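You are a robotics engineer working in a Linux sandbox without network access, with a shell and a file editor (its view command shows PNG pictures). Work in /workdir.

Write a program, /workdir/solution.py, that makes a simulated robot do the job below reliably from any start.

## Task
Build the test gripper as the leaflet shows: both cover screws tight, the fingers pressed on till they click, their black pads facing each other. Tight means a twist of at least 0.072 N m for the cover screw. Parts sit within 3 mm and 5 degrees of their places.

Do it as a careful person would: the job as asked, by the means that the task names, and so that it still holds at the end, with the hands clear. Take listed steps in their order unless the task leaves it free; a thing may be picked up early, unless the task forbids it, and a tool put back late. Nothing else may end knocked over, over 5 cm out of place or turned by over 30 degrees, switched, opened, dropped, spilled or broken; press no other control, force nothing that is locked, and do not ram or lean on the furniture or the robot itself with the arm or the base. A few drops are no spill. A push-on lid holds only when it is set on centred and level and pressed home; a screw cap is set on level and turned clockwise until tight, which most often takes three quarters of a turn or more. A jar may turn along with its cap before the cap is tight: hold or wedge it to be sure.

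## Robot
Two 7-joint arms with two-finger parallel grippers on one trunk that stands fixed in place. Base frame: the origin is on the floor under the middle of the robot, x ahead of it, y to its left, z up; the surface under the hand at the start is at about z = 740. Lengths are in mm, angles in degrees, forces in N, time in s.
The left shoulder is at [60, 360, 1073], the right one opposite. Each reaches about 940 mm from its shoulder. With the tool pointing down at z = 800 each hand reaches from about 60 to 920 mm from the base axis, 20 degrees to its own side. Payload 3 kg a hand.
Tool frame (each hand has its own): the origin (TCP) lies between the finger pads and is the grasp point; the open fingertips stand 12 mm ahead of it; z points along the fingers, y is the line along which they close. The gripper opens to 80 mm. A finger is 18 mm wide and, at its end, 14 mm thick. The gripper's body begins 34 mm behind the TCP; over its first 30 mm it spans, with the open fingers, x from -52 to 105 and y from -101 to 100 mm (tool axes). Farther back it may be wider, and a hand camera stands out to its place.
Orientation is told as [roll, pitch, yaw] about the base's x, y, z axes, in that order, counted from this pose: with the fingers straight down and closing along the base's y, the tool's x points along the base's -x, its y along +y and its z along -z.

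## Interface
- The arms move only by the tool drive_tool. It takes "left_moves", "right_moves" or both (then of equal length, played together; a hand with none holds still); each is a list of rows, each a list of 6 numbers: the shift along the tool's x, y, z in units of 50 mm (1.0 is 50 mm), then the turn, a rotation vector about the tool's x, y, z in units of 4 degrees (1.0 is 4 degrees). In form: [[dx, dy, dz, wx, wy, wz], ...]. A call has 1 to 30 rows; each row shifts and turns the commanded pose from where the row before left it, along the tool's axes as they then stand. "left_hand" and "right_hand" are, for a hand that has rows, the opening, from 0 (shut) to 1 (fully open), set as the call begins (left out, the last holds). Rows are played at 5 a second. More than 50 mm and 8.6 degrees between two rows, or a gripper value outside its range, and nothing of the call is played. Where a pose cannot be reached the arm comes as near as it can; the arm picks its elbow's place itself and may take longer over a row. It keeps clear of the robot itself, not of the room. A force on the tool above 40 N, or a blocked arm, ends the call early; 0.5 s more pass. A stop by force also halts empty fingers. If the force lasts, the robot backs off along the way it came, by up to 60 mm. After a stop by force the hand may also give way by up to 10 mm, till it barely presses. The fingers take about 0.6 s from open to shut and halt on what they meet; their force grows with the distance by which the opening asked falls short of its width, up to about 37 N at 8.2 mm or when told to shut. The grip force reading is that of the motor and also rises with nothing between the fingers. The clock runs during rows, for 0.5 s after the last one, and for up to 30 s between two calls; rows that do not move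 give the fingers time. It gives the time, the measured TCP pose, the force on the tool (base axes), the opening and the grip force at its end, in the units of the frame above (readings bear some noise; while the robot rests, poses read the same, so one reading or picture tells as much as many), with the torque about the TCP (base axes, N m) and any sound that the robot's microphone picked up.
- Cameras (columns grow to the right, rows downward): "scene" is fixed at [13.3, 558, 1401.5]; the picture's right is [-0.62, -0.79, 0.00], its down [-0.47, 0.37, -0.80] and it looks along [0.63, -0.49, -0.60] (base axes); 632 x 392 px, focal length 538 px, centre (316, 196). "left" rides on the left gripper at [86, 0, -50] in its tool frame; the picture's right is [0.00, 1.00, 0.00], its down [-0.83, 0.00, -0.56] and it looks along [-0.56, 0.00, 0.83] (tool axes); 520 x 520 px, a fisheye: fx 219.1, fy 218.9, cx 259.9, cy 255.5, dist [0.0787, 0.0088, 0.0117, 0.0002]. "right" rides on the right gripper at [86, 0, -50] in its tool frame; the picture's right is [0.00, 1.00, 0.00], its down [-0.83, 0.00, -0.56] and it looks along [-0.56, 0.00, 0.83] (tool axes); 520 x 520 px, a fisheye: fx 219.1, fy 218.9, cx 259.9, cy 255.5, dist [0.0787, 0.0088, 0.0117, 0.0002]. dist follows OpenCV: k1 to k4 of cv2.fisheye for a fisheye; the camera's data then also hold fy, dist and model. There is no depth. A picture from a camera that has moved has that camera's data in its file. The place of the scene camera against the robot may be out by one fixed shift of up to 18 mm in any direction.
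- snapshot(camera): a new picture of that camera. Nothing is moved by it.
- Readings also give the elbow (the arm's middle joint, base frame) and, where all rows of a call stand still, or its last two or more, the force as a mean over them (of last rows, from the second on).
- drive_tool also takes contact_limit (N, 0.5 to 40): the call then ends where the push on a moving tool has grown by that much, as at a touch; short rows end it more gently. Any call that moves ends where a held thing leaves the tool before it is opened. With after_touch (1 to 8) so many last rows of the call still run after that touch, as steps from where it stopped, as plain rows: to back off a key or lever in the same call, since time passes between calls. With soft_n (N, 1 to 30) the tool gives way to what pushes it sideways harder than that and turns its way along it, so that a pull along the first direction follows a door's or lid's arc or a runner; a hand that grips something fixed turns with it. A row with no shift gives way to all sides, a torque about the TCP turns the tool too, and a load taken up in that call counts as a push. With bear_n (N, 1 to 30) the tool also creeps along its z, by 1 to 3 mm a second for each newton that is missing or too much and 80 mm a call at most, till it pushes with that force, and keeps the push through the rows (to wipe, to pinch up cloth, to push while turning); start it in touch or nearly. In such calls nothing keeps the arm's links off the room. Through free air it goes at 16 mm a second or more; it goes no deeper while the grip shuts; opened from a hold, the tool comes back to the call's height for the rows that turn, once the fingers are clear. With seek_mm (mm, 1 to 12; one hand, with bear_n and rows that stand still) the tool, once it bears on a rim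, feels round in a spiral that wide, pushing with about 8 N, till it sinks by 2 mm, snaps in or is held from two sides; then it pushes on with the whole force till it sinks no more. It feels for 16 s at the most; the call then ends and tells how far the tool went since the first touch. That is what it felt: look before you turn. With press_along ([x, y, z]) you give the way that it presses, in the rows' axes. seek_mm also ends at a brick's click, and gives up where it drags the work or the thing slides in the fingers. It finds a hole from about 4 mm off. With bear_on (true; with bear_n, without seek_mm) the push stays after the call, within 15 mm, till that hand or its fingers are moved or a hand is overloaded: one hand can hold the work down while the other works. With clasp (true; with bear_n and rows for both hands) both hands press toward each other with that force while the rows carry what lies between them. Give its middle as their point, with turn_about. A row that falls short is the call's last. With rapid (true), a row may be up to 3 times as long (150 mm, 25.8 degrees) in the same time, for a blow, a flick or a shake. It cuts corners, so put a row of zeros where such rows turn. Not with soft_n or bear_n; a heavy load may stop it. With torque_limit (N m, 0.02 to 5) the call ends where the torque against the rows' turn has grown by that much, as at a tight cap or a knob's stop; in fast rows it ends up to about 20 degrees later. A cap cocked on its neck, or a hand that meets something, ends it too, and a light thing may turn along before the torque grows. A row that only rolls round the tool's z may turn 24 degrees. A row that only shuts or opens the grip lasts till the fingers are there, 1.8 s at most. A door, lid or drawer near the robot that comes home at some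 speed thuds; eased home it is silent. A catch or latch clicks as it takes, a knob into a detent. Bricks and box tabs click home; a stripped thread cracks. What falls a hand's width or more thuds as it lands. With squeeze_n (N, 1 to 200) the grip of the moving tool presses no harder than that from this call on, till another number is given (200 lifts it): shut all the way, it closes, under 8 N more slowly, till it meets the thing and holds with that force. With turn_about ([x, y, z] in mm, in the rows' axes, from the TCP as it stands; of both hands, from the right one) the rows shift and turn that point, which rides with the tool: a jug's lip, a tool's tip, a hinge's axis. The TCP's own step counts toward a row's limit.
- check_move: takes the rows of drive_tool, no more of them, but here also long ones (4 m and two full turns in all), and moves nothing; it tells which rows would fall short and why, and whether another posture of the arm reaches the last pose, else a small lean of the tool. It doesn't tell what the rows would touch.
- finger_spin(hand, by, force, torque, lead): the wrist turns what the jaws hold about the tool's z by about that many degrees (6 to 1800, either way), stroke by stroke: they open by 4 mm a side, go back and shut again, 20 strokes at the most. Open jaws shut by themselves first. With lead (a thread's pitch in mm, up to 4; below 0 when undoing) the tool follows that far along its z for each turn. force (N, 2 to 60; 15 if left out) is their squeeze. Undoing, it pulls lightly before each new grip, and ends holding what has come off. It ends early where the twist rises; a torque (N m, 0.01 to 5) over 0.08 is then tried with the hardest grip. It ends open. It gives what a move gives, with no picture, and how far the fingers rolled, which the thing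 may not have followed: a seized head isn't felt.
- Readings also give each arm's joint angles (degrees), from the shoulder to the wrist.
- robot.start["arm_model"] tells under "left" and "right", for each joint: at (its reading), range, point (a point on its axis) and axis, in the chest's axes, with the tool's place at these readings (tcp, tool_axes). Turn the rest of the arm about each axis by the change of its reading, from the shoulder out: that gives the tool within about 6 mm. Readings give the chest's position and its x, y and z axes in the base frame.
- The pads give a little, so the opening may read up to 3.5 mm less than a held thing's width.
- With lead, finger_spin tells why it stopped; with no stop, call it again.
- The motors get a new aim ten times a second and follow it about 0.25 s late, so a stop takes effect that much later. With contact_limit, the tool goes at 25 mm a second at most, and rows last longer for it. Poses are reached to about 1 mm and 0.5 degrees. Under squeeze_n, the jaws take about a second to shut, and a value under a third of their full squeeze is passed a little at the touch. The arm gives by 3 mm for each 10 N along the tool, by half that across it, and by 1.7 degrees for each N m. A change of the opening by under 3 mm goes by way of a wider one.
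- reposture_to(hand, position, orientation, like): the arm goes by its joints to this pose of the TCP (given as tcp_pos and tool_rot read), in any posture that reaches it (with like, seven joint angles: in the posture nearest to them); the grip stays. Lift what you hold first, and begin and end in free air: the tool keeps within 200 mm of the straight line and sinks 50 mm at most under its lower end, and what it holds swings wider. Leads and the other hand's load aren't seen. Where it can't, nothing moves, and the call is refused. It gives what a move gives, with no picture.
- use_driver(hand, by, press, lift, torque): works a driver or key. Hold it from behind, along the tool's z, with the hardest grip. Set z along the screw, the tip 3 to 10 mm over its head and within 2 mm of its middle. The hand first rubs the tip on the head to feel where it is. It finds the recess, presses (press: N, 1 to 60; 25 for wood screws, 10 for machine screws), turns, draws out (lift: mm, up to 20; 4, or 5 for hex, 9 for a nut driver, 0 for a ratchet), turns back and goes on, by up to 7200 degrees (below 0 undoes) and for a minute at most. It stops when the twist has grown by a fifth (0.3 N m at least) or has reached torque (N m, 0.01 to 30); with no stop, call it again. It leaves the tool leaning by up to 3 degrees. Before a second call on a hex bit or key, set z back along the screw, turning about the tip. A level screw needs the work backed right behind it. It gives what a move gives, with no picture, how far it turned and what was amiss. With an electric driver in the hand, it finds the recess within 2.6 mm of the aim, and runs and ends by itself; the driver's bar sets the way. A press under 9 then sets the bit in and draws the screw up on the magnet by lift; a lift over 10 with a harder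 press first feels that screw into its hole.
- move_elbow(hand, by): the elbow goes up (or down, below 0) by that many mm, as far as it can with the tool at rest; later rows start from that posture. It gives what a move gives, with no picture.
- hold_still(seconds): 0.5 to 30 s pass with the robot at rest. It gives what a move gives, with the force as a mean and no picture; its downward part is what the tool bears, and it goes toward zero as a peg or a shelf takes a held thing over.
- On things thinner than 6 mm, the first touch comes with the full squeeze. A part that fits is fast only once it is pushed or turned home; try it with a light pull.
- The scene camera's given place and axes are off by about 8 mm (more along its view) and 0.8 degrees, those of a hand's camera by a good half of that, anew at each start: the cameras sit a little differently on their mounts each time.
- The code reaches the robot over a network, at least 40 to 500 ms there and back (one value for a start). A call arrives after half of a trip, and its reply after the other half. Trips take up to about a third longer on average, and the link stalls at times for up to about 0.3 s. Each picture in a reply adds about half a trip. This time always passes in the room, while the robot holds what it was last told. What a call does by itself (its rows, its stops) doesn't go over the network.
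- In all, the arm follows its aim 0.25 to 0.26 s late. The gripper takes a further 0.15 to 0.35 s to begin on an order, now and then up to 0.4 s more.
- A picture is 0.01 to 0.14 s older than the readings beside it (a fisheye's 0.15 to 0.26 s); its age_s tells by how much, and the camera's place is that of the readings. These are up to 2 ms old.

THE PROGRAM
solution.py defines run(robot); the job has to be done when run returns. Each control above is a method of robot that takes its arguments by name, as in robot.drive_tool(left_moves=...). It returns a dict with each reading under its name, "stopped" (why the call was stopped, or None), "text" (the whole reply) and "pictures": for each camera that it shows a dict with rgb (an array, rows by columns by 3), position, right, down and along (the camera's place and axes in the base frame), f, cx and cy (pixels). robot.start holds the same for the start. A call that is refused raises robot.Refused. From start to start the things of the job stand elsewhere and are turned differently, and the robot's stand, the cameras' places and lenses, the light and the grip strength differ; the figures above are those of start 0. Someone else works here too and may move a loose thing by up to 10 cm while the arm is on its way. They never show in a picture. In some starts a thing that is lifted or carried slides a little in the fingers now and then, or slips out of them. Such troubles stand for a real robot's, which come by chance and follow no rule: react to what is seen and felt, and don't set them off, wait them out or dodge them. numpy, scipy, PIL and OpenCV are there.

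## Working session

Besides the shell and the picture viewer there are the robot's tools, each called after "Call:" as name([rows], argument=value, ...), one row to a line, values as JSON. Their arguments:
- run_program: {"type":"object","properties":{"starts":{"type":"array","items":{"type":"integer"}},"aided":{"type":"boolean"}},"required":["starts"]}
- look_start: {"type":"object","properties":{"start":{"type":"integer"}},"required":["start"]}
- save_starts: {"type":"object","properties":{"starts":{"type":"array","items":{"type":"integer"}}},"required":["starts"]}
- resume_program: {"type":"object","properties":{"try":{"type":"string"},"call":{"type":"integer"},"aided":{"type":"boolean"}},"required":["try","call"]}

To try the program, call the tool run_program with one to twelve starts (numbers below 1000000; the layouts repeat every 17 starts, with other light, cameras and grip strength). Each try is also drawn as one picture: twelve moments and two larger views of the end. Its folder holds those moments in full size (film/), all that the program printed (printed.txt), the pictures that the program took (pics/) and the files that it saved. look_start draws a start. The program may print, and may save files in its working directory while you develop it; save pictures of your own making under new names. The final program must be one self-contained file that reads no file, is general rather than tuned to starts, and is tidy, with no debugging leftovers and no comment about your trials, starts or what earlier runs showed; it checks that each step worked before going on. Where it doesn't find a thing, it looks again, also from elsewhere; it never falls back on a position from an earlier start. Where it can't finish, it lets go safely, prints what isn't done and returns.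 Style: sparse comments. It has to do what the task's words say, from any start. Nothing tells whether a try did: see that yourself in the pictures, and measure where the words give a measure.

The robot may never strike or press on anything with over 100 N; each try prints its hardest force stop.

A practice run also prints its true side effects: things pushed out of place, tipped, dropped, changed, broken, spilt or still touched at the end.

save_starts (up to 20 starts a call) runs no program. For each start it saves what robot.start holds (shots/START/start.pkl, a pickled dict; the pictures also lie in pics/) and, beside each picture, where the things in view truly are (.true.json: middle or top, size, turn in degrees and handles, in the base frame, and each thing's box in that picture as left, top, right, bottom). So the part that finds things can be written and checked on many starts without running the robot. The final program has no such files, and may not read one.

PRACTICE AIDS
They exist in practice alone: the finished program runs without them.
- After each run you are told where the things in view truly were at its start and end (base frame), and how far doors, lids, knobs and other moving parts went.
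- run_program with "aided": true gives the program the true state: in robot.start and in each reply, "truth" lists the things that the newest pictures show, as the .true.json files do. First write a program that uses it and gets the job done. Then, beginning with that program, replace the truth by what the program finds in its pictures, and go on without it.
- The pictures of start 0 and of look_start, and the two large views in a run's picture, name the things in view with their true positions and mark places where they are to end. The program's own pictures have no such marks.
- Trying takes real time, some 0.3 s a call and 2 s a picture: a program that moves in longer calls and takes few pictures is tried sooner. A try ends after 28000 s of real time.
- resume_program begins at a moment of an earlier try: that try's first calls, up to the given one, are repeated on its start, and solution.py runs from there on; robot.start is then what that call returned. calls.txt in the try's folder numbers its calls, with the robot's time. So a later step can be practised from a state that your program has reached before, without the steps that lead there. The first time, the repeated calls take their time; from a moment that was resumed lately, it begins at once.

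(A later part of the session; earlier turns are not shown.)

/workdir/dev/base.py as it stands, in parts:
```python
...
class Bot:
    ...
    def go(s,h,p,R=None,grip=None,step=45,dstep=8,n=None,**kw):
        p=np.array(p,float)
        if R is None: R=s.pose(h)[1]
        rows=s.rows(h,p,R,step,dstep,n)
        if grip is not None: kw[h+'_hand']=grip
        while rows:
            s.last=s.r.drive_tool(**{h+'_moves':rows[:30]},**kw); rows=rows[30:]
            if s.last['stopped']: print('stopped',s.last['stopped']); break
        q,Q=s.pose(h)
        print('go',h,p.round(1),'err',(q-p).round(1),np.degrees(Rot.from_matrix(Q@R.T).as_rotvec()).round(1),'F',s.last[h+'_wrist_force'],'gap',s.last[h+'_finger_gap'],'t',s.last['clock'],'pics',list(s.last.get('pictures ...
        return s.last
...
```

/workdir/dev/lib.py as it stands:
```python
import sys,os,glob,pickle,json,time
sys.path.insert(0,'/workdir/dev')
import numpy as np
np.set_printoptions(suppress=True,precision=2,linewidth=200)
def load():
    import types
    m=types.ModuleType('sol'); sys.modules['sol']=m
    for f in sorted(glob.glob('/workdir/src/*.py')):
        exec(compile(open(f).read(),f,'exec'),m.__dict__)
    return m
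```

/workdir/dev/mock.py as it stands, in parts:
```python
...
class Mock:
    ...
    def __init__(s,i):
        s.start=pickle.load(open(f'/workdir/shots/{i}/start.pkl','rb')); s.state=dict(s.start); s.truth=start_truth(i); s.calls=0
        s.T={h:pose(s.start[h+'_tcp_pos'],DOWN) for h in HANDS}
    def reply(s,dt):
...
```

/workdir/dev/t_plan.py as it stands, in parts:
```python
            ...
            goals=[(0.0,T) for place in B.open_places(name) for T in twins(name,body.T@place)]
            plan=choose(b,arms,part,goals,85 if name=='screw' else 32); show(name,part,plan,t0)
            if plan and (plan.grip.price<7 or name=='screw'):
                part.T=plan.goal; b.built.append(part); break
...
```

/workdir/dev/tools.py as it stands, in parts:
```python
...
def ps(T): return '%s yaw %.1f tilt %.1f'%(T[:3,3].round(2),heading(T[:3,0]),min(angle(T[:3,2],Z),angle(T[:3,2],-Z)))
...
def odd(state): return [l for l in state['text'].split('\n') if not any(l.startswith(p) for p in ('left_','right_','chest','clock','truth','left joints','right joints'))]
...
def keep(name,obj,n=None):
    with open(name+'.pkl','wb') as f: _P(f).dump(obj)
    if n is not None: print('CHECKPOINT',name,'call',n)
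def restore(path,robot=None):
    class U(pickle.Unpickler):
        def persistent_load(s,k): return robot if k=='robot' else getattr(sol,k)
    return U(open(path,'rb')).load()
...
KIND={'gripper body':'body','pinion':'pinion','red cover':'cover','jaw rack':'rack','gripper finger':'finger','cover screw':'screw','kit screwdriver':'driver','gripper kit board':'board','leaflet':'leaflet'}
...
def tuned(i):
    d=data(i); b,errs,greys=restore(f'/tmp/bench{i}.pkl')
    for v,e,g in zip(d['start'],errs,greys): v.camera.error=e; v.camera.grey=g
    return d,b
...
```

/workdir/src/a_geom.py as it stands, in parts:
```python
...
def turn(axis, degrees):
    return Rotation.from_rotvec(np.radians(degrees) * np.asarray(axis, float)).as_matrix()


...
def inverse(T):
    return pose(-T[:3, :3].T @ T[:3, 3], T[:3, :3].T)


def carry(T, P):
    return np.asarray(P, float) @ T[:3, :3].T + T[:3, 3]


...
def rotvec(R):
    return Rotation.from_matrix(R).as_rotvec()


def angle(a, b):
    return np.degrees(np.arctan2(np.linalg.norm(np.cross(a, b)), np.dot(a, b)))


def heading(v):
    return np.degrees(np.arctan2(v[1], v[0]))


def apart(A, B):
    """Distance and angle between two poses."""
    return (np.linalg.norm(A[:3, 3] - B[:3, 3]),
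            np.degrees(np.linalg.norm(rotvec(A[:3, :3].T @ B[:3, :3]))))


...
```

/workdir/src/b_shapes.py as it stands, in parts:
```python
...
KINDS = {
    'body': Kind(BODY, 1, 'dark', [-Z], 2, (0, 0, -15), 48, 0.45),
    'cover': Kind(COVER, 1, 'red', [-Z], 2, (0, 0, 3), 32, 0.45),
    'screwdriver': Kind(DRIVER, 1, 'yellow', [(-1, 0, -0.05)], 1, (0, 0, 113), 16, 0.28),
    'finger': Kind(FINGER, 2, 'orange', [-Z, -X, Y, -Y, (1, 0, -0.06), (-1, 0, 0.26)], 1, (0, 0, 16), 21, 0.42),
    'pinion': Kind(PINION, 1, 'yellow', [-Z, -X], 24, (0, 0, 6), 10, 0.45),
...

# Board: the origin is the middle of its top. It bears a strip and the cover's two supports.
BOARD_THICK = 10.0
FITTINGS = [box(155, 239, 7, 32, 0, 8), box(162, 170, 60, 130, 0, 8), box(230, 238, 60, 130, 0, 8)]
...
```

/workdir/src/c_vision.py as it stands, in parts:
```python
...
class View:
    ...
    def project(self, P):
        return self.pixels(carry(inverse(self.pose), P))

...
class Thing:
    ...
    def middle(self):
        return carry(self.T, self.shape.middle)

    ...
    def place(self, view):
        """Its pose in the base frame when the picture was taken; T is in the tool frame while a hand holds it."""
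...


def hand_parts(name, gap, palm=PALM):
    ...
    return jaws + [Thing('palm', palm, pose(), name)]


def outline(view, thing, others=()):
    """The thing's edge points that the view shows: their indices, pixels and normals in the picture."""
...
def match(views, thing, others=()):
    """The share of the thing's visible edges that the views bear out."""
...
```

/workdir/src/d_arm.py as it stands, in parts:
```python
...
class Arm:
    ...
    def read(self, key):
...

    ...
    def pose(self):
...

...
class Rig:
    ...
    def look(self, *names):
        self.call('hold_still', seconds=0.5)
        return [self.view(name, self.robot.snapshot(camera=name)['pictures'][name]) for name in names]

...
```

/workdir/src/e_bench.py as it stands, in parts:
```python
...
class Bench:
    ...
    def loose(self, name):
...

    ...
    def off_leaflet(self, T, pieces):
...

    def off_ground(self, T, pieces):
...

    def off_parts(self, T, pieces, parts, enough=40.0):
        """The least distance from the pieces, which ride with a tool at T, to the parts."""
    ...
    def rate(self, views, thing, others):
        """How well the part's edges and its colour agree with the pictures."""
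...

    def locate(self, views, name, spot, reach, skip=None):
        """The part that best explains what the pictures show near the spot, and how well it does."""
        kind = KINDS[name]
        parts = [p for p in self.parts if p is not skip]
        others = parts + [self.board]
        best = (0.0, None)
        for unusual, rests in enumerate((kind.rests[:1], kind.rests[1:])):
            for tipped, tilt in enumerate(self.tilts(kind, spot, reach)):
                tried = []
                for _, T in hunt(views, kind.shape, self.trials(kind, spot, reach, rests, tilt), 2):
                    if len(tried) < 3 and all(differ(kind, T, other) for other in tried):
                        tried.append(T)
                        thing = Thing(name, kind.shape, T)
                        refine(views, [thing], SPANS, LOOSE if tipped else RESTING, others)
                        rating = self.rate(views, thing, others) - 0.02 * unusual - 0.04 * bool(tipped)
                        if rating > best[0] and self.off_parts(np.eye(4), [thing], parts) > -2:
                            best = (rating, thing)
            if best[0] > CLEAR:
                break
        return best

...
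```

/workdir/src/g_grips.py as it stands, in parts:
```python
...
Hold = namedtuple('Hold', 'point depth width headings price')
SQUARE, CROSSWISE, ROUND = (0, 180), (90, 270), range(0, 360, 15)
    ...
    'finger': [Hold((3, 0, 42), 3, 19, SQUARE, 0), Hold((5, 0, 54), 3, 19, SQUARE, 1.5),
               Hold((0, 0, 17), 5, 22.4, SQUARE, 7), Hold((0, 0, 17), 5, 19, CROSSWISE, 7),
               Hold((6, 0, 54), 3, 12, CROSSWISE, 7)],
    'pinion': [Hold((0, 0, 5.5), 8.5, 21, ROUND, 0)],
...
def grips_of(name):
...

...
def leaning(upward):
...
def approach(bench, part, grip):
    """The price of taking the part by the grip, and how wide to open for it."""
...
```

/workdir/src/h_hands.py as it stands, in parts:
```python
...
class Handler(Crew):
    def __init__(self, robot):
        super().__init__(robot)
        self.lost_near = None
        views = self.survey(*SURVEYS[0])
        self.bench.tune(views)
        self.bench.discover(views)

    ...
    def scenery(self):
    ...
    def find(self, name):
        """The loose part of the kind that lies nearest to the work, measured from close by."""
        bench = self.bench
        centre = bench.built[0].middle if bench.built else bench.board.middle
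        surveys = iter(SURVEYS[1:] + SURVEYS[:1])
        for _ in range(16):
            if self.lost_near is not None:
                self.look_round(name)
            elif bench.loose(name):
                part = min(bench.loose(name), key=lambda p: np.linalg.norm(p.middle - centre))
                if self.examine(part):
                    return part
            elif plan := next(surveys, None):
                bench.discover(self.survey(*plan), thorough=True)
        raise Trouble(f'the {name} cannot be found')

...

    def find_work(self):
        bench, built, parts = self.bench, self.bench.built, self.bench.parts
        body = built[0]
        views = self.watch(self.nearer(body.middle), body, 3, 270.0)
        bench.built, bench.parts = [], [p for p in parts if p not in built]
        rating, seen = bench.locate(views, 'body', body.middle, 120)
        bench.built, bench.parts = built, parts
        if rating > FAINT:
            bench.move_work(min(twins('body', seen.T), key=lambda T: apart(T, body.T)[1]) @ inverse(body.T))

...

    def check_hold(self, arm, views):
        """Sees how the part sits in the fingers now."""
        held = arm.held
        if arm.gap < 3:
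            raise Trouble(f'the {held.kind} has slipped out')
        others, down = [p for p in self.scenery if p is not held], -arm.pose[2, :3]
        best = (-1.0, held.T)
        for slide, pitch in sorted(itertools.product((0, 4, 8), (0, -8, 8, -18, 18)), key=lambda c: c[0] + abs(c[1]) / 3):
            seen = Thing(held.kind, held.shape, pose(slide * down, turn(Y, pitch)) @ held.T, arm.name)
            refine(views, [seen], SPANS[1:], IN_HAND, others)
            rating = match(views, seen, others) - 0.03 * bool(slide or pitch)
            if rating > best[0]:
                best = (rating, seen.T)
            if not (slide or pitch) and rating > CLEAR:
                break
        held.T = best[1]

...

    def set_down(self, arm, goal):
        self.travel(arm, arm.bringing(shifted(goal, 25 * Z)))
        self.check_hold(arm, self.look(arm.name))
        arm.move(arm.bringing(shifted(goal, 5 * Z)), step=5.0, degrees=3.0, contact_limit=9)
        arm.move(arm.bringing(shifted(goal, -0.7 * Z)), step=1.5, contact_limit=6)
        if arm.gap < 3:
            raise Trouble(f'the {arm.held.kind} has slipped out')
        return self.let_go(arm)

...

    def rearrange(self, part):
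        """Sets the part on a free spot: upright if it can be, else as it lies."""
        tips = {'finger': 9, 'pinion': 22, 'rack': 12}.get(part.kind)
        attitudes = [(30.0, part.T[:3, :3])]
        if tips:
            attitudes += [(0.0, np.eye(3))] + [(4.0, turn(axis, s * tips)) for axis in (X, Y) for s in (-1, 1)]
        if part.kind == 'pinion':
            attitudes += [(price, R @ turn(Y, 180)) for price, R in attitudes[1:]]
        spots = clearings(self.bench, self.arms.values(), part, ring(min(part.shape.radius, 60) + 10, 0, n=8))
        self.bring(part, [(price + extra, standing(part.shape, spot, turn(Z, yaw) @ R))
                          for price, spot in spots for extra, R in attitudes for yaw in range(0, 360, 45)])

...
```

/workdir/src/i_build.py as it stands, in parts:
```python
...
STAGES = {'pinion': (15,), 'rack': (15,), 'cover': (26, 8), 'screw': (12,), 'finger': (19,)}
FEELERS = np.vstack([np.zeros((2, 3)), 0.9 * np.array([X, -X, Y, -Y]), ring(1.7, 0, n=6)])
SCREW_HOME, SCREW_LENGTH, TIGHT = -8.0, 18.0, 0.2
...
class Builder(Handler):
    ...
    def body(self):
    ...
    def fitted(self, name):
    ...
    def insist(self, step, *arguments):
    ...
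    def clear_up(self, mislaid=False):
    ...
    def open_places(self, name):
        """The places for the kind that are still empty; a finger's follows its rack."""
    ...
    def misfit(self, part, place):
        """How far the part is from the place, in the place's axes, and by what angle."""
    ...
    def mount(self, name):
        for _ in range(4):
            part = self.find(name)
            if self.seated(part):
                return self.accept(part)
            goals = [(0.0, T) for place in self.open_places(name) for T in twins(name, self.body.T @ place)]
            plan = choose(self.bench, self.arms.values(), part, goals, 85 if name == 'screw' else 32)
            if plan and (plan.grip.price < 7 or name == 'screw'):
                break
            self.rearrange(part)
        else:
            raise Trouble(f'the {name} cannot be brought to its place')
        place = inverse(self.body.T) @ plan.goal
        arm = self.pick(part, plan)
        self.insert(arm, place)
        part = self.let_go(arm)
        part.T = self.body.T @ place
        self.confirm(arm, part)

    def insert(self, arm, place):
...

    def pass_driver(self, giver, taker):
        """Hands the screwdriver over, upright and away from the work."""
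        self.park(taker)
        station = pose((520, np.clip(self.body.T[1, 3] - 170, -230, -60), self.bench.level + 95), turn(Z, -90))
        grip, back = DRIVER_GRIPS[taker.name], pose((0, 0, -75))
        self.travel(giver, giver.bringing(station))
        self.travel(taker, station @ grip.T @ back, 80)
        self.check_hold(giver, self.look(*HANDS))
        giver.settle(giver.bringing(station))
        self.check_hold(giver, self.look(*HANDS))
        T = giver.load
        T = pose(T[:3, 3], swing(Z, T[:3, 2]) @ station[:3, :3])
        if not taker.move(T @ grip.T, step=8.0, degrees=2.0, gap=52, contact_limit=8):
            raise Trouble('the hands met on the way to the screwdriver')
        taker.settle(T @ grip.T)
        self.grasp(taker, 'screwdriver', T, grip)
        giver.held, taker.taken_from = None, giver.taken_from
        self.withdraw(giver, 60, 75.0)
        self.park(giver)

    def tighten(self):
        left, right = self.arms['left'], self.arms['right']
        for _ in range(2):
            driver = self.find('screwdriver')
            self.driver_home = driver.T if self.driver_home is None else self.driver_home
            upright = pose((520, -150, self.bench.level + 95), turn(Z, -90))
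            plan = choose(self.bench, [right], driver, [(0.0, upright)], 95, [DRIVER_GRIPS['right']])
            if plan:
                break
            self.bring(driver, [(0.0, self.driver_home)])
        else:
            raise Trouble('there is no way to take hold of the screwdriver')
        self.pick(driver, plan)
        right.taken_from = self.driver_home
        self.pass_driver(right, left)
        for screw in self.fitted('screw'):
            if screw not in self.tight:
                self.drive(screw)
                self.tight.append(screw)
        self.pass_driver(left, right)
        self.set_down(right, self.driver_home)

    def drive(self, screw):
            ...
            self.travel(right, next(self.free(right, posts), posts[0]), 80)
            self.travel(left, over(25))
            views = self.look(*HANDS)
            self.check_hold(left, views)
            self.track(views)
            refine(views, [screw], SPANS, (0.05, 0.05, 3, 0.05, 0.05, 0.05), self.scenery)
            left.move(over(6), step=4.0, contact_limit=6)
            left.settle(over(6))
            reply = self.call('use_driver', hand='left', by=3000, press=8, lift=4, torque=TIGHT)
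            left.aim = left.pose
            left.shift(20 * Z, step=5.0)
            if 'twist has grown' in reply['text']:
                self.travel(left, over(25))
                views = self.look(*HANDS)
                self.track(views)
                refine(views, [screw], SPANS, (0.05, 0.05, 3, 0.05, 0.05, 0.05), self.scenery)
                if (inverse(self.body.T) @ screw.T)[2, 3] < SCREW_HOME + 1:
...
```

```bash
cd /workdir && cat > /tmp/dbg.py <<'E'
import sys; sys.path.insert(0,'/workdir/dev')
from tools import *
for i in (0,1,2,3,4,7,13):
    d,b=tuned(i); dr=b.loose('screwdriver')[0]; vs=[c[2] for c in d['close'] if c[0]=='driver'][0]
    r,t=b.locate(vs,'screwdriver',carry(dr.T,KINDS['screwdriver'].mark),10,dr)
    for n,q in (('survey',dr),('close',t)):
        print(i,n,'%.2f'%match(vs,q),'tilt %.1f'%(90-angle(q.T[:3,2],Z)),'heights',(carry(q.T,[[0,0,0],[0,0,140],[0,0,190]])[:,2]-b.level).round(1),'roll y',q.T[2,1].round(3),approach(b,q if q is dr else dr,DRIVER_GRIPS['right']))
d,b=tuned(13); f=[p for p in b.loose('finger') if abs(p.T[2,2])<.5][0]; print(f.T,b.level)
for g in grips_of('finger'):
    T=f.T@g.T
    if leaning(T[2,2])<55 and g.price<6 and g.T[2,3]>45:
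        P=hand_parts(None,20); P2=hand_parts(None,35)
        print(g.price,g.T[:3,3].round(),'lean %.0f cam %.1f'%(leaning(T[2,2]),T[2,0]),np.round([b.off_parts(T,P[:2],[f],1),b.off_parts(T,P[2:],[f],4),b.off_ground(T,P2[:2]),b.off_ground(T,P2[2:])],1)) if b.off_ground(T,P2[:2])>0 and b.off_ground(T,P2[2:])>-5 else 0
d,b=tuned(1); f=[p for p in b.loose('finger') if p.T[0,3]>700][0]
for g in grips_of('finger'):
    T=f.T@g.T
    if leaning(T[2,2])<15 and g.price==0: print(leaning(T[2,2]).round(),b.off_leaflet(T,hand_parts(None,35)),approach(b,f,g))
E
python3 /tmp/dbg.py
```

```text
0 survey 0.64 tilt 3.1 heights [ 7.2 14.7 17.4] roll y -0.003 (0.0, 48)
0 close 0.68 tilt 2.9 heights [ 8.3 15.5 18.1] roll y 0.0 (0.0, 48)
1 survey 0.62 tilt 5.3 heights [ 1.  14.  18.7] roll y 0.101 (inf, 38)
1 close 0.71 tilt 3.0 heights [ 7.5 14.9 17.5] roll y 0.0 (inf, 38)
2 survey 0.53 tilt 5.3 heights [ 1.  14.  18.7] roll y 0.128 (inf, 38)
2 close 0.67 tilt 3.1 heights [ 8.1 15.6 18.3] roll y 0.0 (inf, 38)
3 survey 0.48 tilt 5.2 heights [ 1.5 14.2 18.8] roll y 0.113 (inf, 38)
3 close 0.53 tilt 2.8 heights [ 8.3 15.1 17.6] roll y -0.0 (inf, 38)
4 survey 0.51 tilt 5.3 heights [ 1.3 14.3 18.9] roll y 0.055 (0.0, 48)
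4 close 0.67 tilt 2.9 heights [ 7.3 14.5 17. ] roll y 0.076 (0.0, 48)
7 survey 0.59 tilt 3.3 heights [ 6.9 14.9 17.8] roll y -0.004 (0.0, 48)
7 close 0.65 tilt 3.0 heights [ 8.4 15.6 18.2] roll y 0.0 (0.0, 48)
13 survey 0.47 tilt 5.4 heights [ 1.  14.2 18.9] roll y 0.124 (inf, 38)
13 close 0.66 tilt 3.0 heights [ 8.4 15.7 18.3] roll y 0.0 (inf, 38)
[[  0.98  -0.     0.21 587.72]
 [ -0.21  -0.06   0.97 301.22]
 [  0.01  -1.    -0.06 753.79]
 [  0.     0.     0.     1.  ]] 749.4665298782402
10.0 -4.608990470721458 (inf, 25)
0.0 -5.604020530398011 (inf, 25)
10.0 -7.963138276158948 (inf, 25)
10.0 -7.963138276158934 (inf, 25)
0.0 -5.604020530397997 (inf, 25)
10.0 -4.608990470721458 (inf, 25)
```

```bash
cd /workdir && python3 - <<'E'
def sub(path, old, new, n=1):
    s=open(path).read(); assert old in s,(path,old); open(path,'w').write(s.replace(old,new) if n==0 else s.replace(old,new,n))
G='src/g_grips.py'
sub(G,"""Hold((0, 0, 17), 5, 22.4, SQUARE, 7), Hold((0, 0, 17), 5, 19, CROSSWISE, 7),
               Hold((6, 0, 54), 3, 12, CROSSWISE, 7)]""","""Hold((0, 0, 20), 5, 22.4, SQUARE, 5), Hold((0, 0, 20), 5, 19, CROSSWISE, 5)]""")
sub('src/h_hands.py',"'pinion': 22","'pinion': 32")
I='src/i_build.py'
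sub(I,"85 if name == 'screw' else 32)\n            if plan and (plan.grip.price < 7 or name == 'screw'):","STEEPEST.get(name, 32))\n            if plan:")
sub(I,"FEELERS =","STEEPEST = {'screw': 85, 'finger': 75}\nFEELERS =")
B='src/e_bench.py'
sub(B,"""                        rating = self.rate(""","""                        if name in TURNED and abs(thing.T[2, 2]) < 0.99:
                            thing.T = thing.T @ pose(R=turn(Z, heading(thing.T[2])))
                        rating = self.rate(""")
sub('src/b_shapes.py',"\n# Board: the","TURNED = ('screwdriver', 'pinion', 'screw')\n\n# Board: the")
sub('dev/t_plan.py',"85 if name=='screw' else 32)","STEEPEST.get(name,32))")
sub('dev/t_plan.py',"if plan and (plan.grip.price<7 or name=='screw'):","if plan:")
E
cat > dev/harness.py <<'E'
from tools import *
import traceback
LOG=None; RB=None; SHOTS=[]; DEPTH=[0]
def log(*a):
    st=RB.last
    print('%4d %4.0f'%(RB.n,st['clock']),'  '*DEPTH[0]+' '.join(str(x) for x in a),file=LOG,flush=True)
class Spy(Counted):
    def __init__(s,robot,n=0): super().__init__(robot,n); s.last=robot.start; s.truth=robot.start.get('truth',[])
    def __getattr__(s,k):
        f=getattr(s.r,k)
        def g(**a):
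            s.n+=1; r=f(**a)
            if 'clock' in r: s.last=r
            if k=='snapshot': s.truth=r.get('truth',[])
            else:
                o=[l[:110].replace('the force on the tool changed by as much as was asked; the commanded pose now lies on the row','touch|').split('|')[0] for l in odd(r) if l and not l.startswith('stops so far')]
                h='left' if 'left_moves' in a or a.get('hand')=='left' else 'right'
                if o: log('!',k[:6],o,np.round(r[h+'_tcp_pos'],1),'F',np.round(r[h+'_wrist_force'],1))
            return r
        return g
def tr(p):
    k='driver' if p.kind=='screwdriver' else p.kind; c=carry(p.T,p.shape.middle)+(p.T[:3,2]*2.7 if k=='body' else 0)
    ts=[t for t in RB.truth if KIND.get(t['name'])==k]
    if not ts: return ''
    t=min(ts,key=lambda t:np.linalg.norm(c-t['centre'])); return 'err %s true yaw %.0f tilt %s'%((c-t['centre']).round(1),t['yaw'],t['tilt'])
def shot(tag,views,t,others=()):
    try:
        for v in views[:2]:
            sh,uv,nn=outline(v,t,others); c=v.project(carry(t.place(v),t.shape.middle)); h=(np.abs(uv-c).max() if len(uv) else 60)+14; size=240; s=size/2/h
            m=cv2.warpAffine(v.rgb,np.array([[s,0,size/2-s*c[0]],[0,s,size/2-s*c[1]]]),(size,size),flags=cv2.INTER_CUBIC); m=(255*(m/255.)**0.7).astype(np.uint8)
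            for p in (uv-c)*s+size/2: cv2.circle(m,(int(p[0]*16),int(p[1]*16)),10,(0,255,255),-1,cv2.LINE_AA,4)
            m=np.ascontiguousarray(m[::-1,::-1]); cv2.putText(m,'%d %s'%(RB.n,tag),(2,12),0,.42,(255,255,0),1,cv2.LINE_AA)
            os.makedirs('o',exist_ok=True); cv2.imwrite('o/%04d_%03d.png'%(RB.n,len(SHOTS)),m[:,:,::-1]); SHOTS.append(0)
    except Exception as e: log('shot failed',repr(e))
def wrap(owner,name,before=None,after=None):
    f=getattr(owner,name)
    def g(*a,**k):
        if before: before(*a,**k)
        DEPTH[0]+=1
        try: r=f(*a,**k)
        except Trouble as e:
            DEPTH[0]-=1
            if not hasattr(e,'told'): e.told=1; log('TROUBLE in',name,e)
            raise
        DEPTH[0]-=1
        if after: after(r,*a,**k)
        return r
    setattr(owner,name,g)
LAST={}
def dump(tag,obj):
    os.makedirs('d',exist_ok=True); keep('d/%04d_%s'%(RB.n,tag),obj)
def install():
    def a_loc(r,b,views,name,spot,reach,skip=None):
        if skip is not None or reach>30 and name!='body' and name!='cover':
            log('locate',name,'%.2f'%r[0],r[1] and ps(r[1].T),r[1] and tr(r[1])); r[1] and shot('loc %s %.2f'%(name,r[0]),views,r[1],b.scenery[-1:])
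            if r[0]<KINDS[name].sure+.08: dump('loc',(b,views,name,spot,reach,skip))
    wrap(Bench,'locate',after=a_loc)
    def b_disc(b,views,thorough=False): LAST['known']=list(b.parts)
    def a_disc(r,b,views,thorough=False):
        log('discover',len(views),[(p.kind,p.middle.round().astype(int).tolist()) for p in b.parts if p not in LAST['known']],'n',len(b.parts))
        if len(b.parts)<10: dump('disc',(b,views))
    wrap(Bench,'discover',b_disc,a_disc)
    def a_choose(p,b,arms,part,goals,*a):
        log('plan',part.kind,p and '%s price %.1f grip %.0f w%.0f open %.0f lean %.0f>%.0f'%(p.arm.name,p.price,p.grip.price,p.grip.width,p.opening,leaning((part.T@p.grip.T)[2,2]),leaning((p.goal@p.grip.T)[2,2])),p and ps(p.goal))
    wrap(sol,'choose',after=a_choose)
    def a_match(r,views,t,others=()): LAST['match']=(r,views,t,others)
    wrap(sol,'match',after=a_match)
    def b_hold(s,arm,views): LAST['held']=arm.held.T
    def a_hold(r,s,arm,views):
        h=arm.held; D=h.T@inverse(LAST['held']); m=match(views,h,s.scenery)
        log('hold',h.kind,'%.2f'%m,'moved',D[:3,3].round(1),np.degrees(rotvec(D[:3,:3])).round(1),'gap',arm.gap,'origin',h.T[:3,3].round(1),tr(Thing(h.kind,h.shape,arm.load)).split('true')[0]); shot('hold %.2f'%m,views,h,s.scenery)
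    wrap(Handler,'check_hold',b_hold,a_hold)
    def b_track(s,views): LAST['body']=s.body.T
    def a_track(r,s,views): log('track %.2f'%LAST['match'][0],'moved',(s.body.T-LAST['body'])[:2,3].round(1),'%.1f'%apart(s.body.T,LAST['body'])[1],ps(s.body.T))
    wrap(Handler,'track',b_track,a_track)
    def b_grasp(s,arm,name,T,grip):
        r,views,t,o=LAST['match']; log('hover %.2f'%r,(t.T-T)[:3,3].round(1),'off',(inverse(arm.pose)@T@grip.T)[:3,3].round(1))
    wrap(Handler,'grasp',b_grasp,lambda r,s,arm,*a:log('grasped',arm.name,arm.gap))
    def a_ins(r,s,arm,place): log('inserted',ps(inverse(s.body.T@place)@arm.load),'F',arm.read('wrist_force'))
    wrap(Builder,'insert',after=a_ins)
    def a_seat(r,s,part):
        pl=min(s.open_places(part.kind),key=lambda T:np.linalg.norm(s.misfit(part,T)[0])); off,arc=s.misfit(part,pl)
        if np.linalg.norm(off)<25: log('seated',r,part.kind,off.round(1),'%.1f'%arc,'m %.2f'%LAST['match'][0],tr(part)); shot('seat %s'%r,LAST['match'][1],part,s.scenery)
    wrap(Builder,'seated',after=a_seat)
    for n in ('find','examine','look_round','find_work','pick','set_down','bring','rearrange','recover'): wrap(Handler,n,before=(lambda s,*a,n=n:log(n)) if n in('look_round','find_work','recover','rearrange') else None)
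    wrap(Crew,'survey',before=lambda s,*a:log('survey',a))
    def a_tune(r,b,views): log('tuned',[(c.name,(c.error*[1,1,1,57,57,57]).round(2)) for c in {v.camera for v in views}],'level %.2f'%b.level)
    wrap(Bench,'tune',after=a_tune)
    wrap(Builder,'pass_driver',before=lambda s,g,t:log('pass',g.name))
    wrap(Builder,'slide',before=lambda s,p,g:log('slide',p.kind,(inverse(g)@p.T)[:3,3].round(1)))
    wrap(Builder,'centre',after=lambda r,s,n:log('centred',[(inverse(s.body.T)@p.T)[0,3].round(1) for p in s.fitted(n)],[tr(p) for p in s.fitted(n)]))
    wrap(Builder,'drive',before=lambda s,p:log('drive'),after=lambda r,s,p:log('driven',(inverse(s.body.T)@p.T)[:3,3].round(1),tr(p)))
    wrap(Builder,'mount'); wrap(Builder,'tighten'); wrap(Builder,'set_up')
    def b_call(s,control,**a):
        if control=='use_driver': log('screws z',[(inverse(s.body.T)@p.T)[2,3].round(1) for p in s.fitted('screw')],[tr(p) for p in s.fitted('screw')])
    f=Rig.call
    def call(s,control,**a): b_call(s,control,**a); return f(s,control,**a)
    Rig.call=call
def run(robot,resume=None,last=99):
    global LOG,RB
    LOG=open('log.txt','w'); RB=Spy(robot,resume[1] if resume else 0); install(); t0=time.process_time(); w0=time.time()
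    try:
        if resume:
            builder,k=restore(resume[0],RB); builder.state=robot.start
        else: builder,k=Builder(RB),0
        steps=builder.steps()
        try:
            while k<min(last,len(steps)):
                keep('step%02d'%k,(builder,k)); log('=====',k,steps[k][0],'cpu %.0f wall %.0f'%(time.process_time()-t0,time.time()-w0))
                builder.insist(*steps[k][1:]); k+=1
            print('done',k)
        except Trouble as e: print('Gave up at step',k,e)
        builder.clear_up(); log('end cpu %.0f wall %.0f'%(time.process_time()-t0,time.time()-w0))
    except Exception: print(traceback.format_exc()[-900:])
E
cat > dev/sheet.py <<'E'
import sys,glob,cv2,numpy as np
d=sys.argv[1]; a,b=(int(sys.argv[2]),int(sys.argv[3])) if len(sys.argv)>2 else (0,9999)
ims=[cv2.imread(f) for f in sorted(glob.glob(f'/workdir/runs/{d}/o/*.png')) if a<=int(f.split('/')[-1][:4])<=b][:48]; n=min(8,len(ims))
while len(ims)%n: ims.append(ims[0]*0)
cv2.imwrite('/tmp/s.png',np.vstack([np.hstack(ims[k:k+n]) for k in range(0,len(ims),n)]))
E
cat > solution.py <<'E'
import sys; sys.path.insert(0,'/workdir/dev')
import harness
def run(robot): harness.run(robot,last=8)
E
python3 dev/t_plan.py 1 2 9 13 | grep -i "finger\|driver"
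```

```text
    screwdriver [ 477. -298.  760.] NO PLAN 0.0s
    finger [722.   2. 773.] left price 25.9 grip 7 w19 open 35 lean 50>50 tilt 0 0.6s
    screwdriver [ 476. -326.  760.] NO PLAN 0.0s
    finger [754.  69. 751.] NO PLAN 0.0s
    bring finger [754.  69. 751.] left price 40.0 grip 5 w19 open 35 lean 7>7 tilt 93 0.5s
    finger [476.  82. 760.] left price 25.4 grip 9 w19 open 35 lean 23>70 tilt 0 0.4s
    finger [577. 309. 752.] NO PLAN 0.3s
    bring finger [577. 309. 752.] left price 28.9 grip 5 w19 open 35 lean 20>61 tilt 9 1.2s
    screwdriver [ 416. -194.  760.] NO PLAN 0.0s
    finger [596. 333. 752.] left price 23.4 grip 5 w19 open 35 lean 44>50 tilt 0 0.3s
```

```bash
cd /workdir && cat solution.py && ls dev src && python3 -c "
import sys; sys.path.insert(0,'dev')
import harness; harness.install(); print('ok')"
```

```text
import sys; sys.path.insert(0,'/workdir/dev')
import harness
def run(robot): harness.run(robot,last=8)
dev:
__pycache__
base.py
driver_views.pkl
e1.py
e2.py
ex.py
harness.py
lib.py
mock.py
sheet.py
t_close.py
t_find.py
t_plan.py
tools.py
v4.py

src:
a_geom.py
b_shapes.py
c_vision.py
d_arm.py
e_bench.py
f_crew.py
g_grips.py
h_hands.py
i_build.py
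ok
```

Call:
run_program(starts=[3,8,12], aided=true)

```text
start 3: the program ran to its end; ended at 1165 s after 755 calls; force stops 0; side effects: none; picture: runs/024_start3/film.png
truly, at the start (base frame, mm): gripper body middle [581.0, -82.0, 776.0], turned -179.0 degrees; pinion middle [417.0, -7.0, 755.0], turned 103.0 degrees; red cover middle [627.0, -304.0, 761.0], turned -90.0 degrees; jaw rack middle [674.0, 124.0, 767.0], turned 103.0 degrees; jaw rack middle [743.0, -36.0, 757.0], turned 72.0 degrees; gripper finger middle [380.0, 81.0, 783.0], turned 12.0 degrees; cover screw middle [384.0, -16.0, 759.0], turned 46.0 degrees; gripper finger middle [438.0, 194.0, 783.0], turned -129.0 degrees; cover screw middle [413.0, -87.0, 759.0], turned -17.0 degrees; kit screwdriver middle [457.0, -274.0, 765.0], turned -90.0 degrees; gripper kit board middle [531.0, -104.0, 749.0], turned -90.0 degrees
truly, at the end (base frame, mm): gripper body middle [560.0, 1.0, 776.0], turned 179.0 degrees; red cover middle [561.0, 2.0, 799.0], turned 179.0 degrees; jaw rack middle [575.0, 1.0, 801.0], turned 179.0 degrees; jaw rack middle [545.0, 1.0, 801.0], turned -1.0 degrees; gripper finger middle [380.0, 81.0, 783.0], turned 12.0 degrees; cover screw middle [384.0, -16.0, 759.0], turned 46.0 degrees; gripper finger middle [438.0, 194.0, 783.0], turned -129.0 degrees; cover screw middle [501.0, 8.0, 805.0], turned -134.0 degrees; kit screwdriver middle [457.0, -274.0, 765.0], turned -90.0 degrees
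the pinion is not where it was; trying again
the screw does not go in; trying again
the screw does not sit in its place; trying again
drive_tool was refused: row 15 steps farther than a row can; nothing moved; trying again
drive_tool was refused: row 15 steps farther than a row can; nothing moved; trying again
drive_tool was refused: row 15 steps farther than a row can; nothing moved; trying again
drive_tool was refused: row 15 steps farther than a row can; nothing moved; trying again
drive_tool was refused: row 15 steps farther than a row can; nothing moved; trying again
Gave up at step 6 drive_tool was refused: row 14 steps farther than a row can; nothing moved

start 8: the program ran to its end; ended at 600 s after 423 calls; force stops 0; side effects: none; picture: runs/024_start8/film.png
truly, at the start (base frame, mm): gripper body middle [534.0, -10.0, 776.0], turned -90.0 degrees; pinion middle [443.0, -85.0, 755.0], turned -120.0 degrees; red cover middle [640.0, -280.0, 761.0], turned -90.0 degrees; jaw rack middle [696.0, 186.0, 767.0], turned -45.0 degrees; jaw rack middle [543.0, 117.0, 767.0], turned 160.0 degrees; gripper finger middle [369.0, 121.0, 773.0], turned 28.0 degrees; gripper finger middle [395.0, 64.0, 783.0], turned 37.0 degrees; kit screwdriver middle [470.0, -250.0, 765.0], turned -90.0 degrees; gripper kit board middle [545.0, -80.0, 749.0], turned -90.0 degrees
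truly, at the end (base frame, mm): gripper body middle [535.0, -2.0, 776.0], turned -180.0 degrees; pinion middle [535.0, -2.0, 789.0], turned -94.0 degrees; red cover middle [535.0, -2.0, 799.0], turned -180.0 degrees; jaw rack middle [519.0, -2.0, 801.0], turned 1.0 degrees; jaw rack middle [551.0, -2.0, 801.0], turned -180.0 degrees; gripper finger middle [369.0, 121.0, 773.0], turned 28.0 degrees; cover screw middle [478.0, -2.0, 802.0], turned -35.0 degrees; gripper finger middle [395.0, 64.0, 783.0], turned 37.0 degrees; cover screw middle [592.0, -2.0, 802.0], turned 87.0 degrees; kit screwdriver middle [470.0, -250.0, 765.0], turned -90.0 degrees
the pinion is not where it was; trying again
done 8

start 12: the program ran to its end; ended at 2491 s after 1532 calls; force stops 1, the hardest at 40 N; side effects: none; picture: runs/024_start12/film.png
truly, at the start (base frame, mm): gripper body middle [460.0, -13.0, 776.0], turned -168.0 degrees; pinion middle [461.0, 123.0, 755.0], turned -35.0 degrees; red cover middle [674.0, -249.0, 761.0], turned -91.0 degrees; jaw rack middle [652.0, 288.0, 762.0], turned -96.0 degrees; jaw rack middle [448.0, 211.0, 767.0], turned -60.0 degrees; gripper finger middle [736.0, 187.0, 783.0], turned 9.0 degrees; cover screw middle [667.0, -148.0, 759.0], turned -42.0 degrees; gripper finger middle [591.0, 254.0, 783.0], turned -9.0 degrees; cover screw middle [563.0, -266.0, 759.0], turned -65.0 degrees; kit screwdriver middle [505.0, -215.0, 765.0], turned -91.0 degrees; gripper kit board middle [583.0, -47.0, 749.0], turned -91.0 degrees; leaflet middle [918.0, -120.0, 873.0], turned -90.0 degrees
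truly, at the end (base frame, mm): gripper body middle [493.0, -3.0, 776.0], turned 180.0 degrees; red cover middle [493.0, -3.0, 799.0], turned 180.0 degrees; jaw rack middle [509.0, -3.0, 801.0], turned 180.0 degrees; jaw rack middle [478.0, -3.0, 801.0], turned 0.0 degrees; gripper finger middle [736.0, 187.0, 783.0], turned 9.0 degrees; cover screw middle [436.0, -3.0, 802.0], turned -41.0 degrees; gripper finger middle [591.0, 254.0, 783.0], turned -9.0 degrees; cover screw middle [448.0, 130.0, 753.0], turned 166.0 degrees; kit screwdriver middle [505.0, -215.0, 765.0], turned -91.0 degrees
the body does not stand as it should; trying again
the right arm did not get there: stopped in row 2 (right hand): the held thing left the tool; the commanded pose is now the measured one; trying again
the work is not where it was; trying again
the screw cannot be brought to its place; trying again
the screw has slipped out; trying again
the screw cannot be brought to its place; trying again
the screw cannot be brought to its place; trying again
the screw cannot be brought to its place; trying again
the screw cannot be brought to its place; trying again
Gave up at step 7 the screw cannot be brought to its place
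```

```bash
cd /workdir && cut -c1-190 runs/024_start8/log.txt
```

```text
   0    0 survey ((270, 90), (-70, 130), 0, (64, 56), 200)
  26   31 tuned [('left', array([  2.35,   3.58, -14.41,   0.35,  -0.26,  -0.07])), ('right', array([ 2.07,  1.53, -1.34,  0.38, -0.2 ,  0.32]))] level 749.58
  26   31   tuned [('left', array([  2.43,   3.54, -14.45,   0.32,  -0.3 ,  -0.07])), ('right', array([ 2.05,  1.41, -1.24,  0.31, -0.21,  0.29]))] level 749.70
  26   31 discover 8 [('body', [534, -10, 773]), ('cover', [640, -280, 761]), ('screwdriver', [468, -249, 760]), ('finger', [369, 120, 774]), ('finger', [395, 64, 783]), ('pinion', [443, -85
  26   31 ===== 0 stand the body ready cpu 12 wall 55
  32   51       locate body 0.75 [534.09  -9.96 796.01] yaw 89.5 tilt 0.2 err [ 0.2  0.1 -0.3] true yaw -90 tilt 0
  32   51     plan body right price 3.7 grip 0 w54 open 70 lean 0>0 [536.93  -3.08 795.7 ] yaw 0.0 tilt 0.0
  42   64       hover 0.78 [0.1 0.5 0. ] off [-0.4 -0.1 -0.2]
  43   66       grasped right 53.8
  48   73       hold body 0.77 moved [-0.4  0.  -0.5] [ 0.3 -0.1  0.1] gap 53.8 origin [ -0.8   0.1 -12.7] err [-0.1  0.4  0.8] 
  79  122   tuned [('left', array([  2.62,   3.54, -14.41,   0.34,  -0.34,   0.03])), ('right', array([ 1.84,  1.31, -1.3 ,  0.24, -0.06,  0.29]))] level 749.95
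  79  122 ===== 1 put the pinion in cpu 15 wall 159
  87  140       locate pinion 0.86 [442.98 -84.79 750.38] yaw -2.7 tilt 0.0 err [-0.   0.2  0.9] true yaw -120 tilt 0
  87  140   plan pinion right price 3.7 grip 0 w21 open 37 lean 0>0 [535.98  -2.75 784.12] yaw 0.1 tilt 0.0
  90  147   TROUBLE in pick the pinion is not where it was
  90  147 recover
 105  175       locate pinion 0.00 [433.1  -75.24 750.12] yaw -0.0 tilt 0.0 err [ 21.1 -40.2   0.6] true yaw -123 tilt 0
 105  175         tuned [('right', array([ 1.87,  1.21, -1.5 ,  0.25, -0.11,  0.28]))] level 750.00
 105  175       discover 2 [('pinion', [412, -35, 756])] n 10
 111  185       locate pinion 0.81 [412.36 -35.38 750.23] yaw 2.0 tilt 0.0 err [ 0.4 -0.4  0.7] true yaw -123 tilt 0
 111  185   plan pinion right price 3.9 grip 0 w21 open 37 lean 0>0 [536.41  -2.24 784.29] yaw 30.2 tilt 0.1
 123  199     hover 0.72 [ 0.   0.3 -0. ] off [-0.6 -0.5 -0.9]
 124  200     grasped right 18.5
 129  206     hold pinion 0.83 moved [-0.1 -0.  -0.4] [-0.   3.4  0. ] gap 18.5 origin [ 0.  -0.  12.7] err [-0.4 -0.3  1.2] 
 129  206     track 0.74 moved [-0.5 -0.2] 0.0 [535.9   -2.43 796.31] yaw 0.3 tilt 0.1
 134  212   inserted [-0.37 -0.36  0.75] yaw 0.2 tilt 0.1 F [-0.9 -1.3  3.8]
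 143  225   track 0.77 moved [ 0.2 -0.1] 0.2 [536.09  -2.54 796.29] yaw 0.1 tilt 0.1
 143  225   seated True pinion [-0.2  0.4  0.7] 1.9 m 0.64 err [-0.1  0.7  1.5] true yaw -94 tilt 0
 143  225 ===== 2 put the first rack in cpu 20 wall 260
 150  239       locate rack 0.63 [561.07 110.33 749.77] yaw 160.0 tilt 0.3 err [-0.3 -0.1 -0.2] true yaw 160 tilt 0
 150  239   plan rack left price 1.8 grip 0 w14 open 30 lean 0>0 [571.07  -2.52 784.25] yaw -179.9 tilt 0.1
 155  248     hover 0.59 [ 0.2 -0.1 -0. ] off [ 0.3 -0.   0.2]
 156  250     grasped left 13.3
 161  256     hold rack 0.56 moved [ 0.   0.2 -0.7] [ 0.1 -2.5 -0.4] gap 13.3 origin [-1.   0.2 29.5] err [ 0.9 -0.1 -0.6] 
 161  256     track 0.75 moved [-0.2 -0.1] 0.0 [535.85  -2.63 796.28] yaw 0.0 tilt 0.1
 165  262   inserted [-1.    0.15  0.22] yaw -0.1 tilt 0.1 F [-1.1  0.9  3.9]
 173  275   track 0.77 moved [0. 0.] 0.1 [535.88  -2.61 796.24] yaw 0.1 tilt 0.1
 173  275   seated True rack [-0.   0.2 -0.4] 0.9 m 0.71 err [-0.5  0.1 -0.1] true yaw -180 tilt 0
 173  275 ===== 3 put the second rack in cpu 21 wall 304
 179  285       locate rack 0.61 [681.84 200.27 750.1 ] yaw -45.8 tilt 0.1 err [-0.5  0.3  0.1] true yaw -45 tilt 0
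 179  285   plan rack left price 1.9 grip 0 w14 open 30 lean 0>0 [500.87  -2.7  784.28] yaw 0.1 tilt 0.1
 191  297     hover 0.67 [ 0.3 -0.5  0. ] off [-0.2 -0.2  0.4]
 192  299     grasped left 13.3
 197  306     hold rack 0.66 moved [ 0.5  0.1 -0.5] [ 0.1 -4.7  0.2] gap 13.3 origin [-2.2 -0.  29.8] err [-0.4 -0.5  1.8] 
 197  306     track 0.77 moved [ 0.3 -0.3] 0.0 [536.15  -2.87 796.22] yaw 0.1 tilt 0.1
 204  314     ! drive_ ['stopped in row 11 (left hand): the force on the tool changed by as much as was asked; the commanded pose now l'] [502.2  -3.4 817.2] F [-0.1  0.3 -0.5]
 207  317     hold rack 0.63 moved [-0.1 -0.3  0.1] [-0.2 -0.7  0.5] gap 13.3 origin [-2.7 -0.2 29.8] err [-0.2 -0.7  2.7] 
 207  317     track 0.75 moved [ 0.1 -0. ] 0.0 [536.29  -2.88 796.21] yaw 0.0 tilt 0.1
 213  324     ! drive_ ['stopped in row 11 (left hand): the force on the tool changed by as much as was asked; the commanded pose now l'] [502.6  -2.4 817.8] F [ 0.8 -1.  -0.6]
 216  326     hold rack 0.64 moved [ 0.1 -0.2 -0.2] [ 0.1 -0.4  0.8] gap 13.3 origin [-2.8 -0.5 29.6] err [-0.2 -0.4  2.4] 
 216  326     track 0.75 moved [0.1 0.3] 0.1 [536.42  -2.62 796.2 ] yaw 0.1 tilt 0.1
 223  333     ! drive_ ['stopped in row 5 (left hand): the force on the tool changed by as much as was asked; the commanded pose now li'] [501.8  -2.7 826.1] F [-1.2  0.7  0.5]
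 226  335     hold rack 0.58 moved [-0.5  0.2  1.8] [ 0.2 -5.8 -0.9] gap 13.3 origin [-6.3 -0.3 31. ] err [ 0.5 -0.3  0.4] 
 226  335     track 0.74 moved [ 0.  -0.1] 0.0 [536.43  -2.7  796.18] yaw 0.1 tilt 0.1
 230  341     ! drive_ ['stopped in row 11 (left hand): the force on the tool changed by as much as was asked; the commanded pose now l'] [501.   -2.7 818.2] F [ 0.2 -1.1  0.6]
 230  341   inserted [-0.19 -0.28  2.37] yaw -0.4 tilt 0.5 F [ 0.2 -1.1  0.6]
 238  354   track 0.71 moved [-0.3  0.1] 0.1 [536.12  -2.63 796.17] yaw 0.2 tilt 0.1
 238  354   seated True rack [-1.  -0.4 -0.3] 0.6 m 0.69 err [-0.3  0.1 -0.3] true yaw 1 tilt 0
 238  354 ===== 4 line the racks up cpu 23 wall 412
 247  367   track 0.72 moved [-0.3 -0.1] 0.0 [535.8   -2.77 796.15] yaw 0.2 tilt 0.1
 247  367 centred [np.float64(35.2), np.float64(-35.7)] ['err [-0.5  0.3  0.1] true yaw -180 tilt 0', 'err [-0.4  0.2  0.2] true yaw 1 tilt 0']
 247  367 ===== 5 put the cover on cpu 24 wall 425
 254  381       locate cover 0.80 [ 639.93 -279.76  757.75] yaw 90.0 tilt 0.0 err [-0.1  0.2 -0.2] true yaw -90 tilt 0
 254  381   plan cover right price 3.4 grip 0 w54 open 70 lean 0>0 [535.8   -2.77 796.15] yaw 0.2 tilt 0.1
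 261  390     hover 0.78 [0.4 0.3 0. ] off [-0.2 -0.1  0.2]
 262  392     grasped right 53.0
 267  399     hold cover 0.78 moved [ 0.2 -0.1 -0.8] [-0.2  0.1 -0.1] gap 53.0 origin [-0.  -0.  12.5] err [0.2 0.3 0.8] 
 267  399     track 0.74 moved [ 0. -0.] 0.2 [535.82  -2.77 796.15] yaw 0.0 tilt 0.1
 278  411   inserted [0.15 0.21 0.69] yaw 0.2 tilt 0.3 F [1.  0.3 3.3]
 286  424   track 0.69 moved [0.2 0.3] 0.3 [536.05  -2.47 796.14] yaw 0.3 tilt 0.1
 286  424   seated True cover [-0.5 -0.  -0.1] 0.2 m 0.77 err [-0.4 -0.5  0.1] true yaw -180 tilt 0
 286  424 ===== 6 put the first screw in cpu 25 wall 477
 297  440       locate screw 0.56 [668.5  -83.92 749.75] yaw -1.5 tilt 0.1 err [ 0.5  0.1 -0.2] true yaw 89 tilt 0
 297  440   plan screw right price 2.9 grip 0 w9 open 25 lean 0>0 [593.05  -2.15 793.09] yaw 0.3 tilt 0.1
 310  460     hover 0.58 [-1.3 -0.7 -0. ] off [-0.2 -0.   0.4]
 311  462     grasped right 7.7
 316  467     hold screw 0.51 moved [-0.1  0.2 -0.4] [-0.8 -1.4 -0. ] gap 7.7 origin [-0.8  0.5 24.6] err [-0.1 -0.1  0.5] 
 316  467     track 0.81 moved [-0.6  0.2] 0.2 [535.48  -2.29 796.15] yaw 0.1 tilt 0.1
 323  475     ! drive_ ['stopped in row 8 (right hand): the force on the tool changed by as much as was asked; the commanded pose now l'] [593.2  -1.8 820.8] F [-0.4 -0.6  1.4]
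 326  478     hold screw 0.47 moved [-0.1  0.3 -0.4] [-0.4 -7.3 -0.1] gap 7.7 origin [-4.   1.  23.8] err [-1.8 -2.1  1. ] 
 326  478     track 0.79 moved [ 0.  -0.1] 0.1 [535.48  -2.38 796.15] yaw 0.2 tilt 0.1
 333  485     ! drive_ ['stopped in row 6 (right hand): the force on the tool changed by as much as was asked; the commanded pose now l'] [592.   -1.4 826.7] F [ 0.3 -0.3 -0.7]
 336  487     hold screw 0.58 moved [-0.1  0.3 -0.8] [-0.4 16.1 -0. ] gap 7.7 origin [ 2.6  1.5 23.2] err [ 1.8 -1.6  1.2] 
 336  487     track 0.74 moved [ 0.1 -0. ] 0.1 [535.62  -2.42 796.15] yaw 0.1 tilt 0.1
 341  494     ! drive_ ['stopped in row 5 (right hand): the force on the tool changed by as much as was asked; the commanded pose now l'] [593.5  -1.2 826.6] F [ 0.1 -0.5  0.1]
 344  496     hold screw 0.49 moved [ 0.1 -0.1 -0.1] [ 0.2  2.6 -0. ] gap 7.7 origin [ 3.8  1.3 22.9] err [ 2.9 -0.4  0.6] 
 344  496     track 0.84 moved [0.1 0.2] 0.1 [535.77  -2.19 796.16] yaw 0.2 tilt 0.1
 351  502     ! drive_ ['stopped in row 5 (right hand): the force on the tool changed by as much as was asked; the commanded pose now l'] [593.    0.1 826.6] F [-0.1 -0.2  1. ]
 354  504     hold screw 0.47 moved [0.1 0.1 0.7] [  0.1 -14.5  -0. ] gap 7.7 origin [-2.   1.4 23.8] err [ 0.3 -1.5  0.7] 
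 354  504     track 0.82 moved [-0.2  0.3] 0.2 [535.55  -1.91 796.17] yaw 0.1 tilt 0.1
 358  510     ! drive_ ['stopped in row 5 (right hand): the force on the tool changed by as much as was asked; the commanded pose now l'] [592.5   0.3 827. ] F [0.1 0.5 0.1]
 361  512     hold screw 0.45 moved [ 0.   0.1 -0.6] [0.1 1.8 0. ] gap 7.7 origin [-1.2  1.4 23.3] err [-0.  -1.4  1.2] 
 361  512     track 0.75 moved [-0.2 -0.3] 0.2 [535.37  -2.19 796.17] yaw 0.2 tilt 0.1
 367  519     ! drive_ ['stopped in row 9 (right hand): the force on the tool changed by as much as was asked; the commanded pose now l'] [592.9  -2.5 817.9] F [ 3.5 -0.5  0.7]
 367  519   inserted [ 0.55 -1.49  1.43] yaw -0.1 tilt 0.1 F [ 3.5 -0.5  0.7]
 375  531   track 0.73 moved [0.1 0.2] 0.1 [535.48  -1.98 796.15] yaw 0.3 tilt 0.1
 375  531   seated True screw [-0.  -0.5  0.9] 1.1 m 0.63 err [-0.4 -0.1  1. ] true yaw 87 tilt 0
 375  531 ===== 7 put the second screw in cpu 29 wall 608
 386  547       locate screw 0.64 [ 730.96 -174.38  740.89] yaw 2.3 tilt 0.0 err [-0.   0.6  0.9] true yaw -35 tilt 0
 386  547   plan screw right price 2.9 grip 0 w9 open 25 lean 0>0 [478.48  -2.3  793.21] yaw 0.3 tilt 0.1
 399  563     hover 0.41 [ 0.7 -0.8  0. ] off [-0.   0.5  0.2]
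 400  565     grasped right 7.5
 405  572     hold screw 0.59 moved [-0.2 -0.  -0.7] [ 0.5 -3.4  0. ] gap 7.5 origin [-1.6 -0.2 23.9] err [0.3 0.1 0.8] 
 405  572     track 0.89 moved [ 0.1 -0.4] 0.0 [535.56  -2.39 796.15] yaw 0.3 tilt 0.1
 410  578   inserted [-0.35  0.17  0.31] yaw 0.1 tilt 0.2 F [-1.2 -1.6  4.2]
 418  590   track 0.80 moved [-0.3  0.6] 0.2 [535.24  -1.78 796.14] yaw 0.1 tilt 0.1
 418  590   seated True screw [-0.7  0.7 -0.1] 1.6 m 0.60 err [ 1.1 -0.4  0.1] true yaw -35 tilt 0
 418  590 recover
 423  600 end cpu 31 wall 682
```

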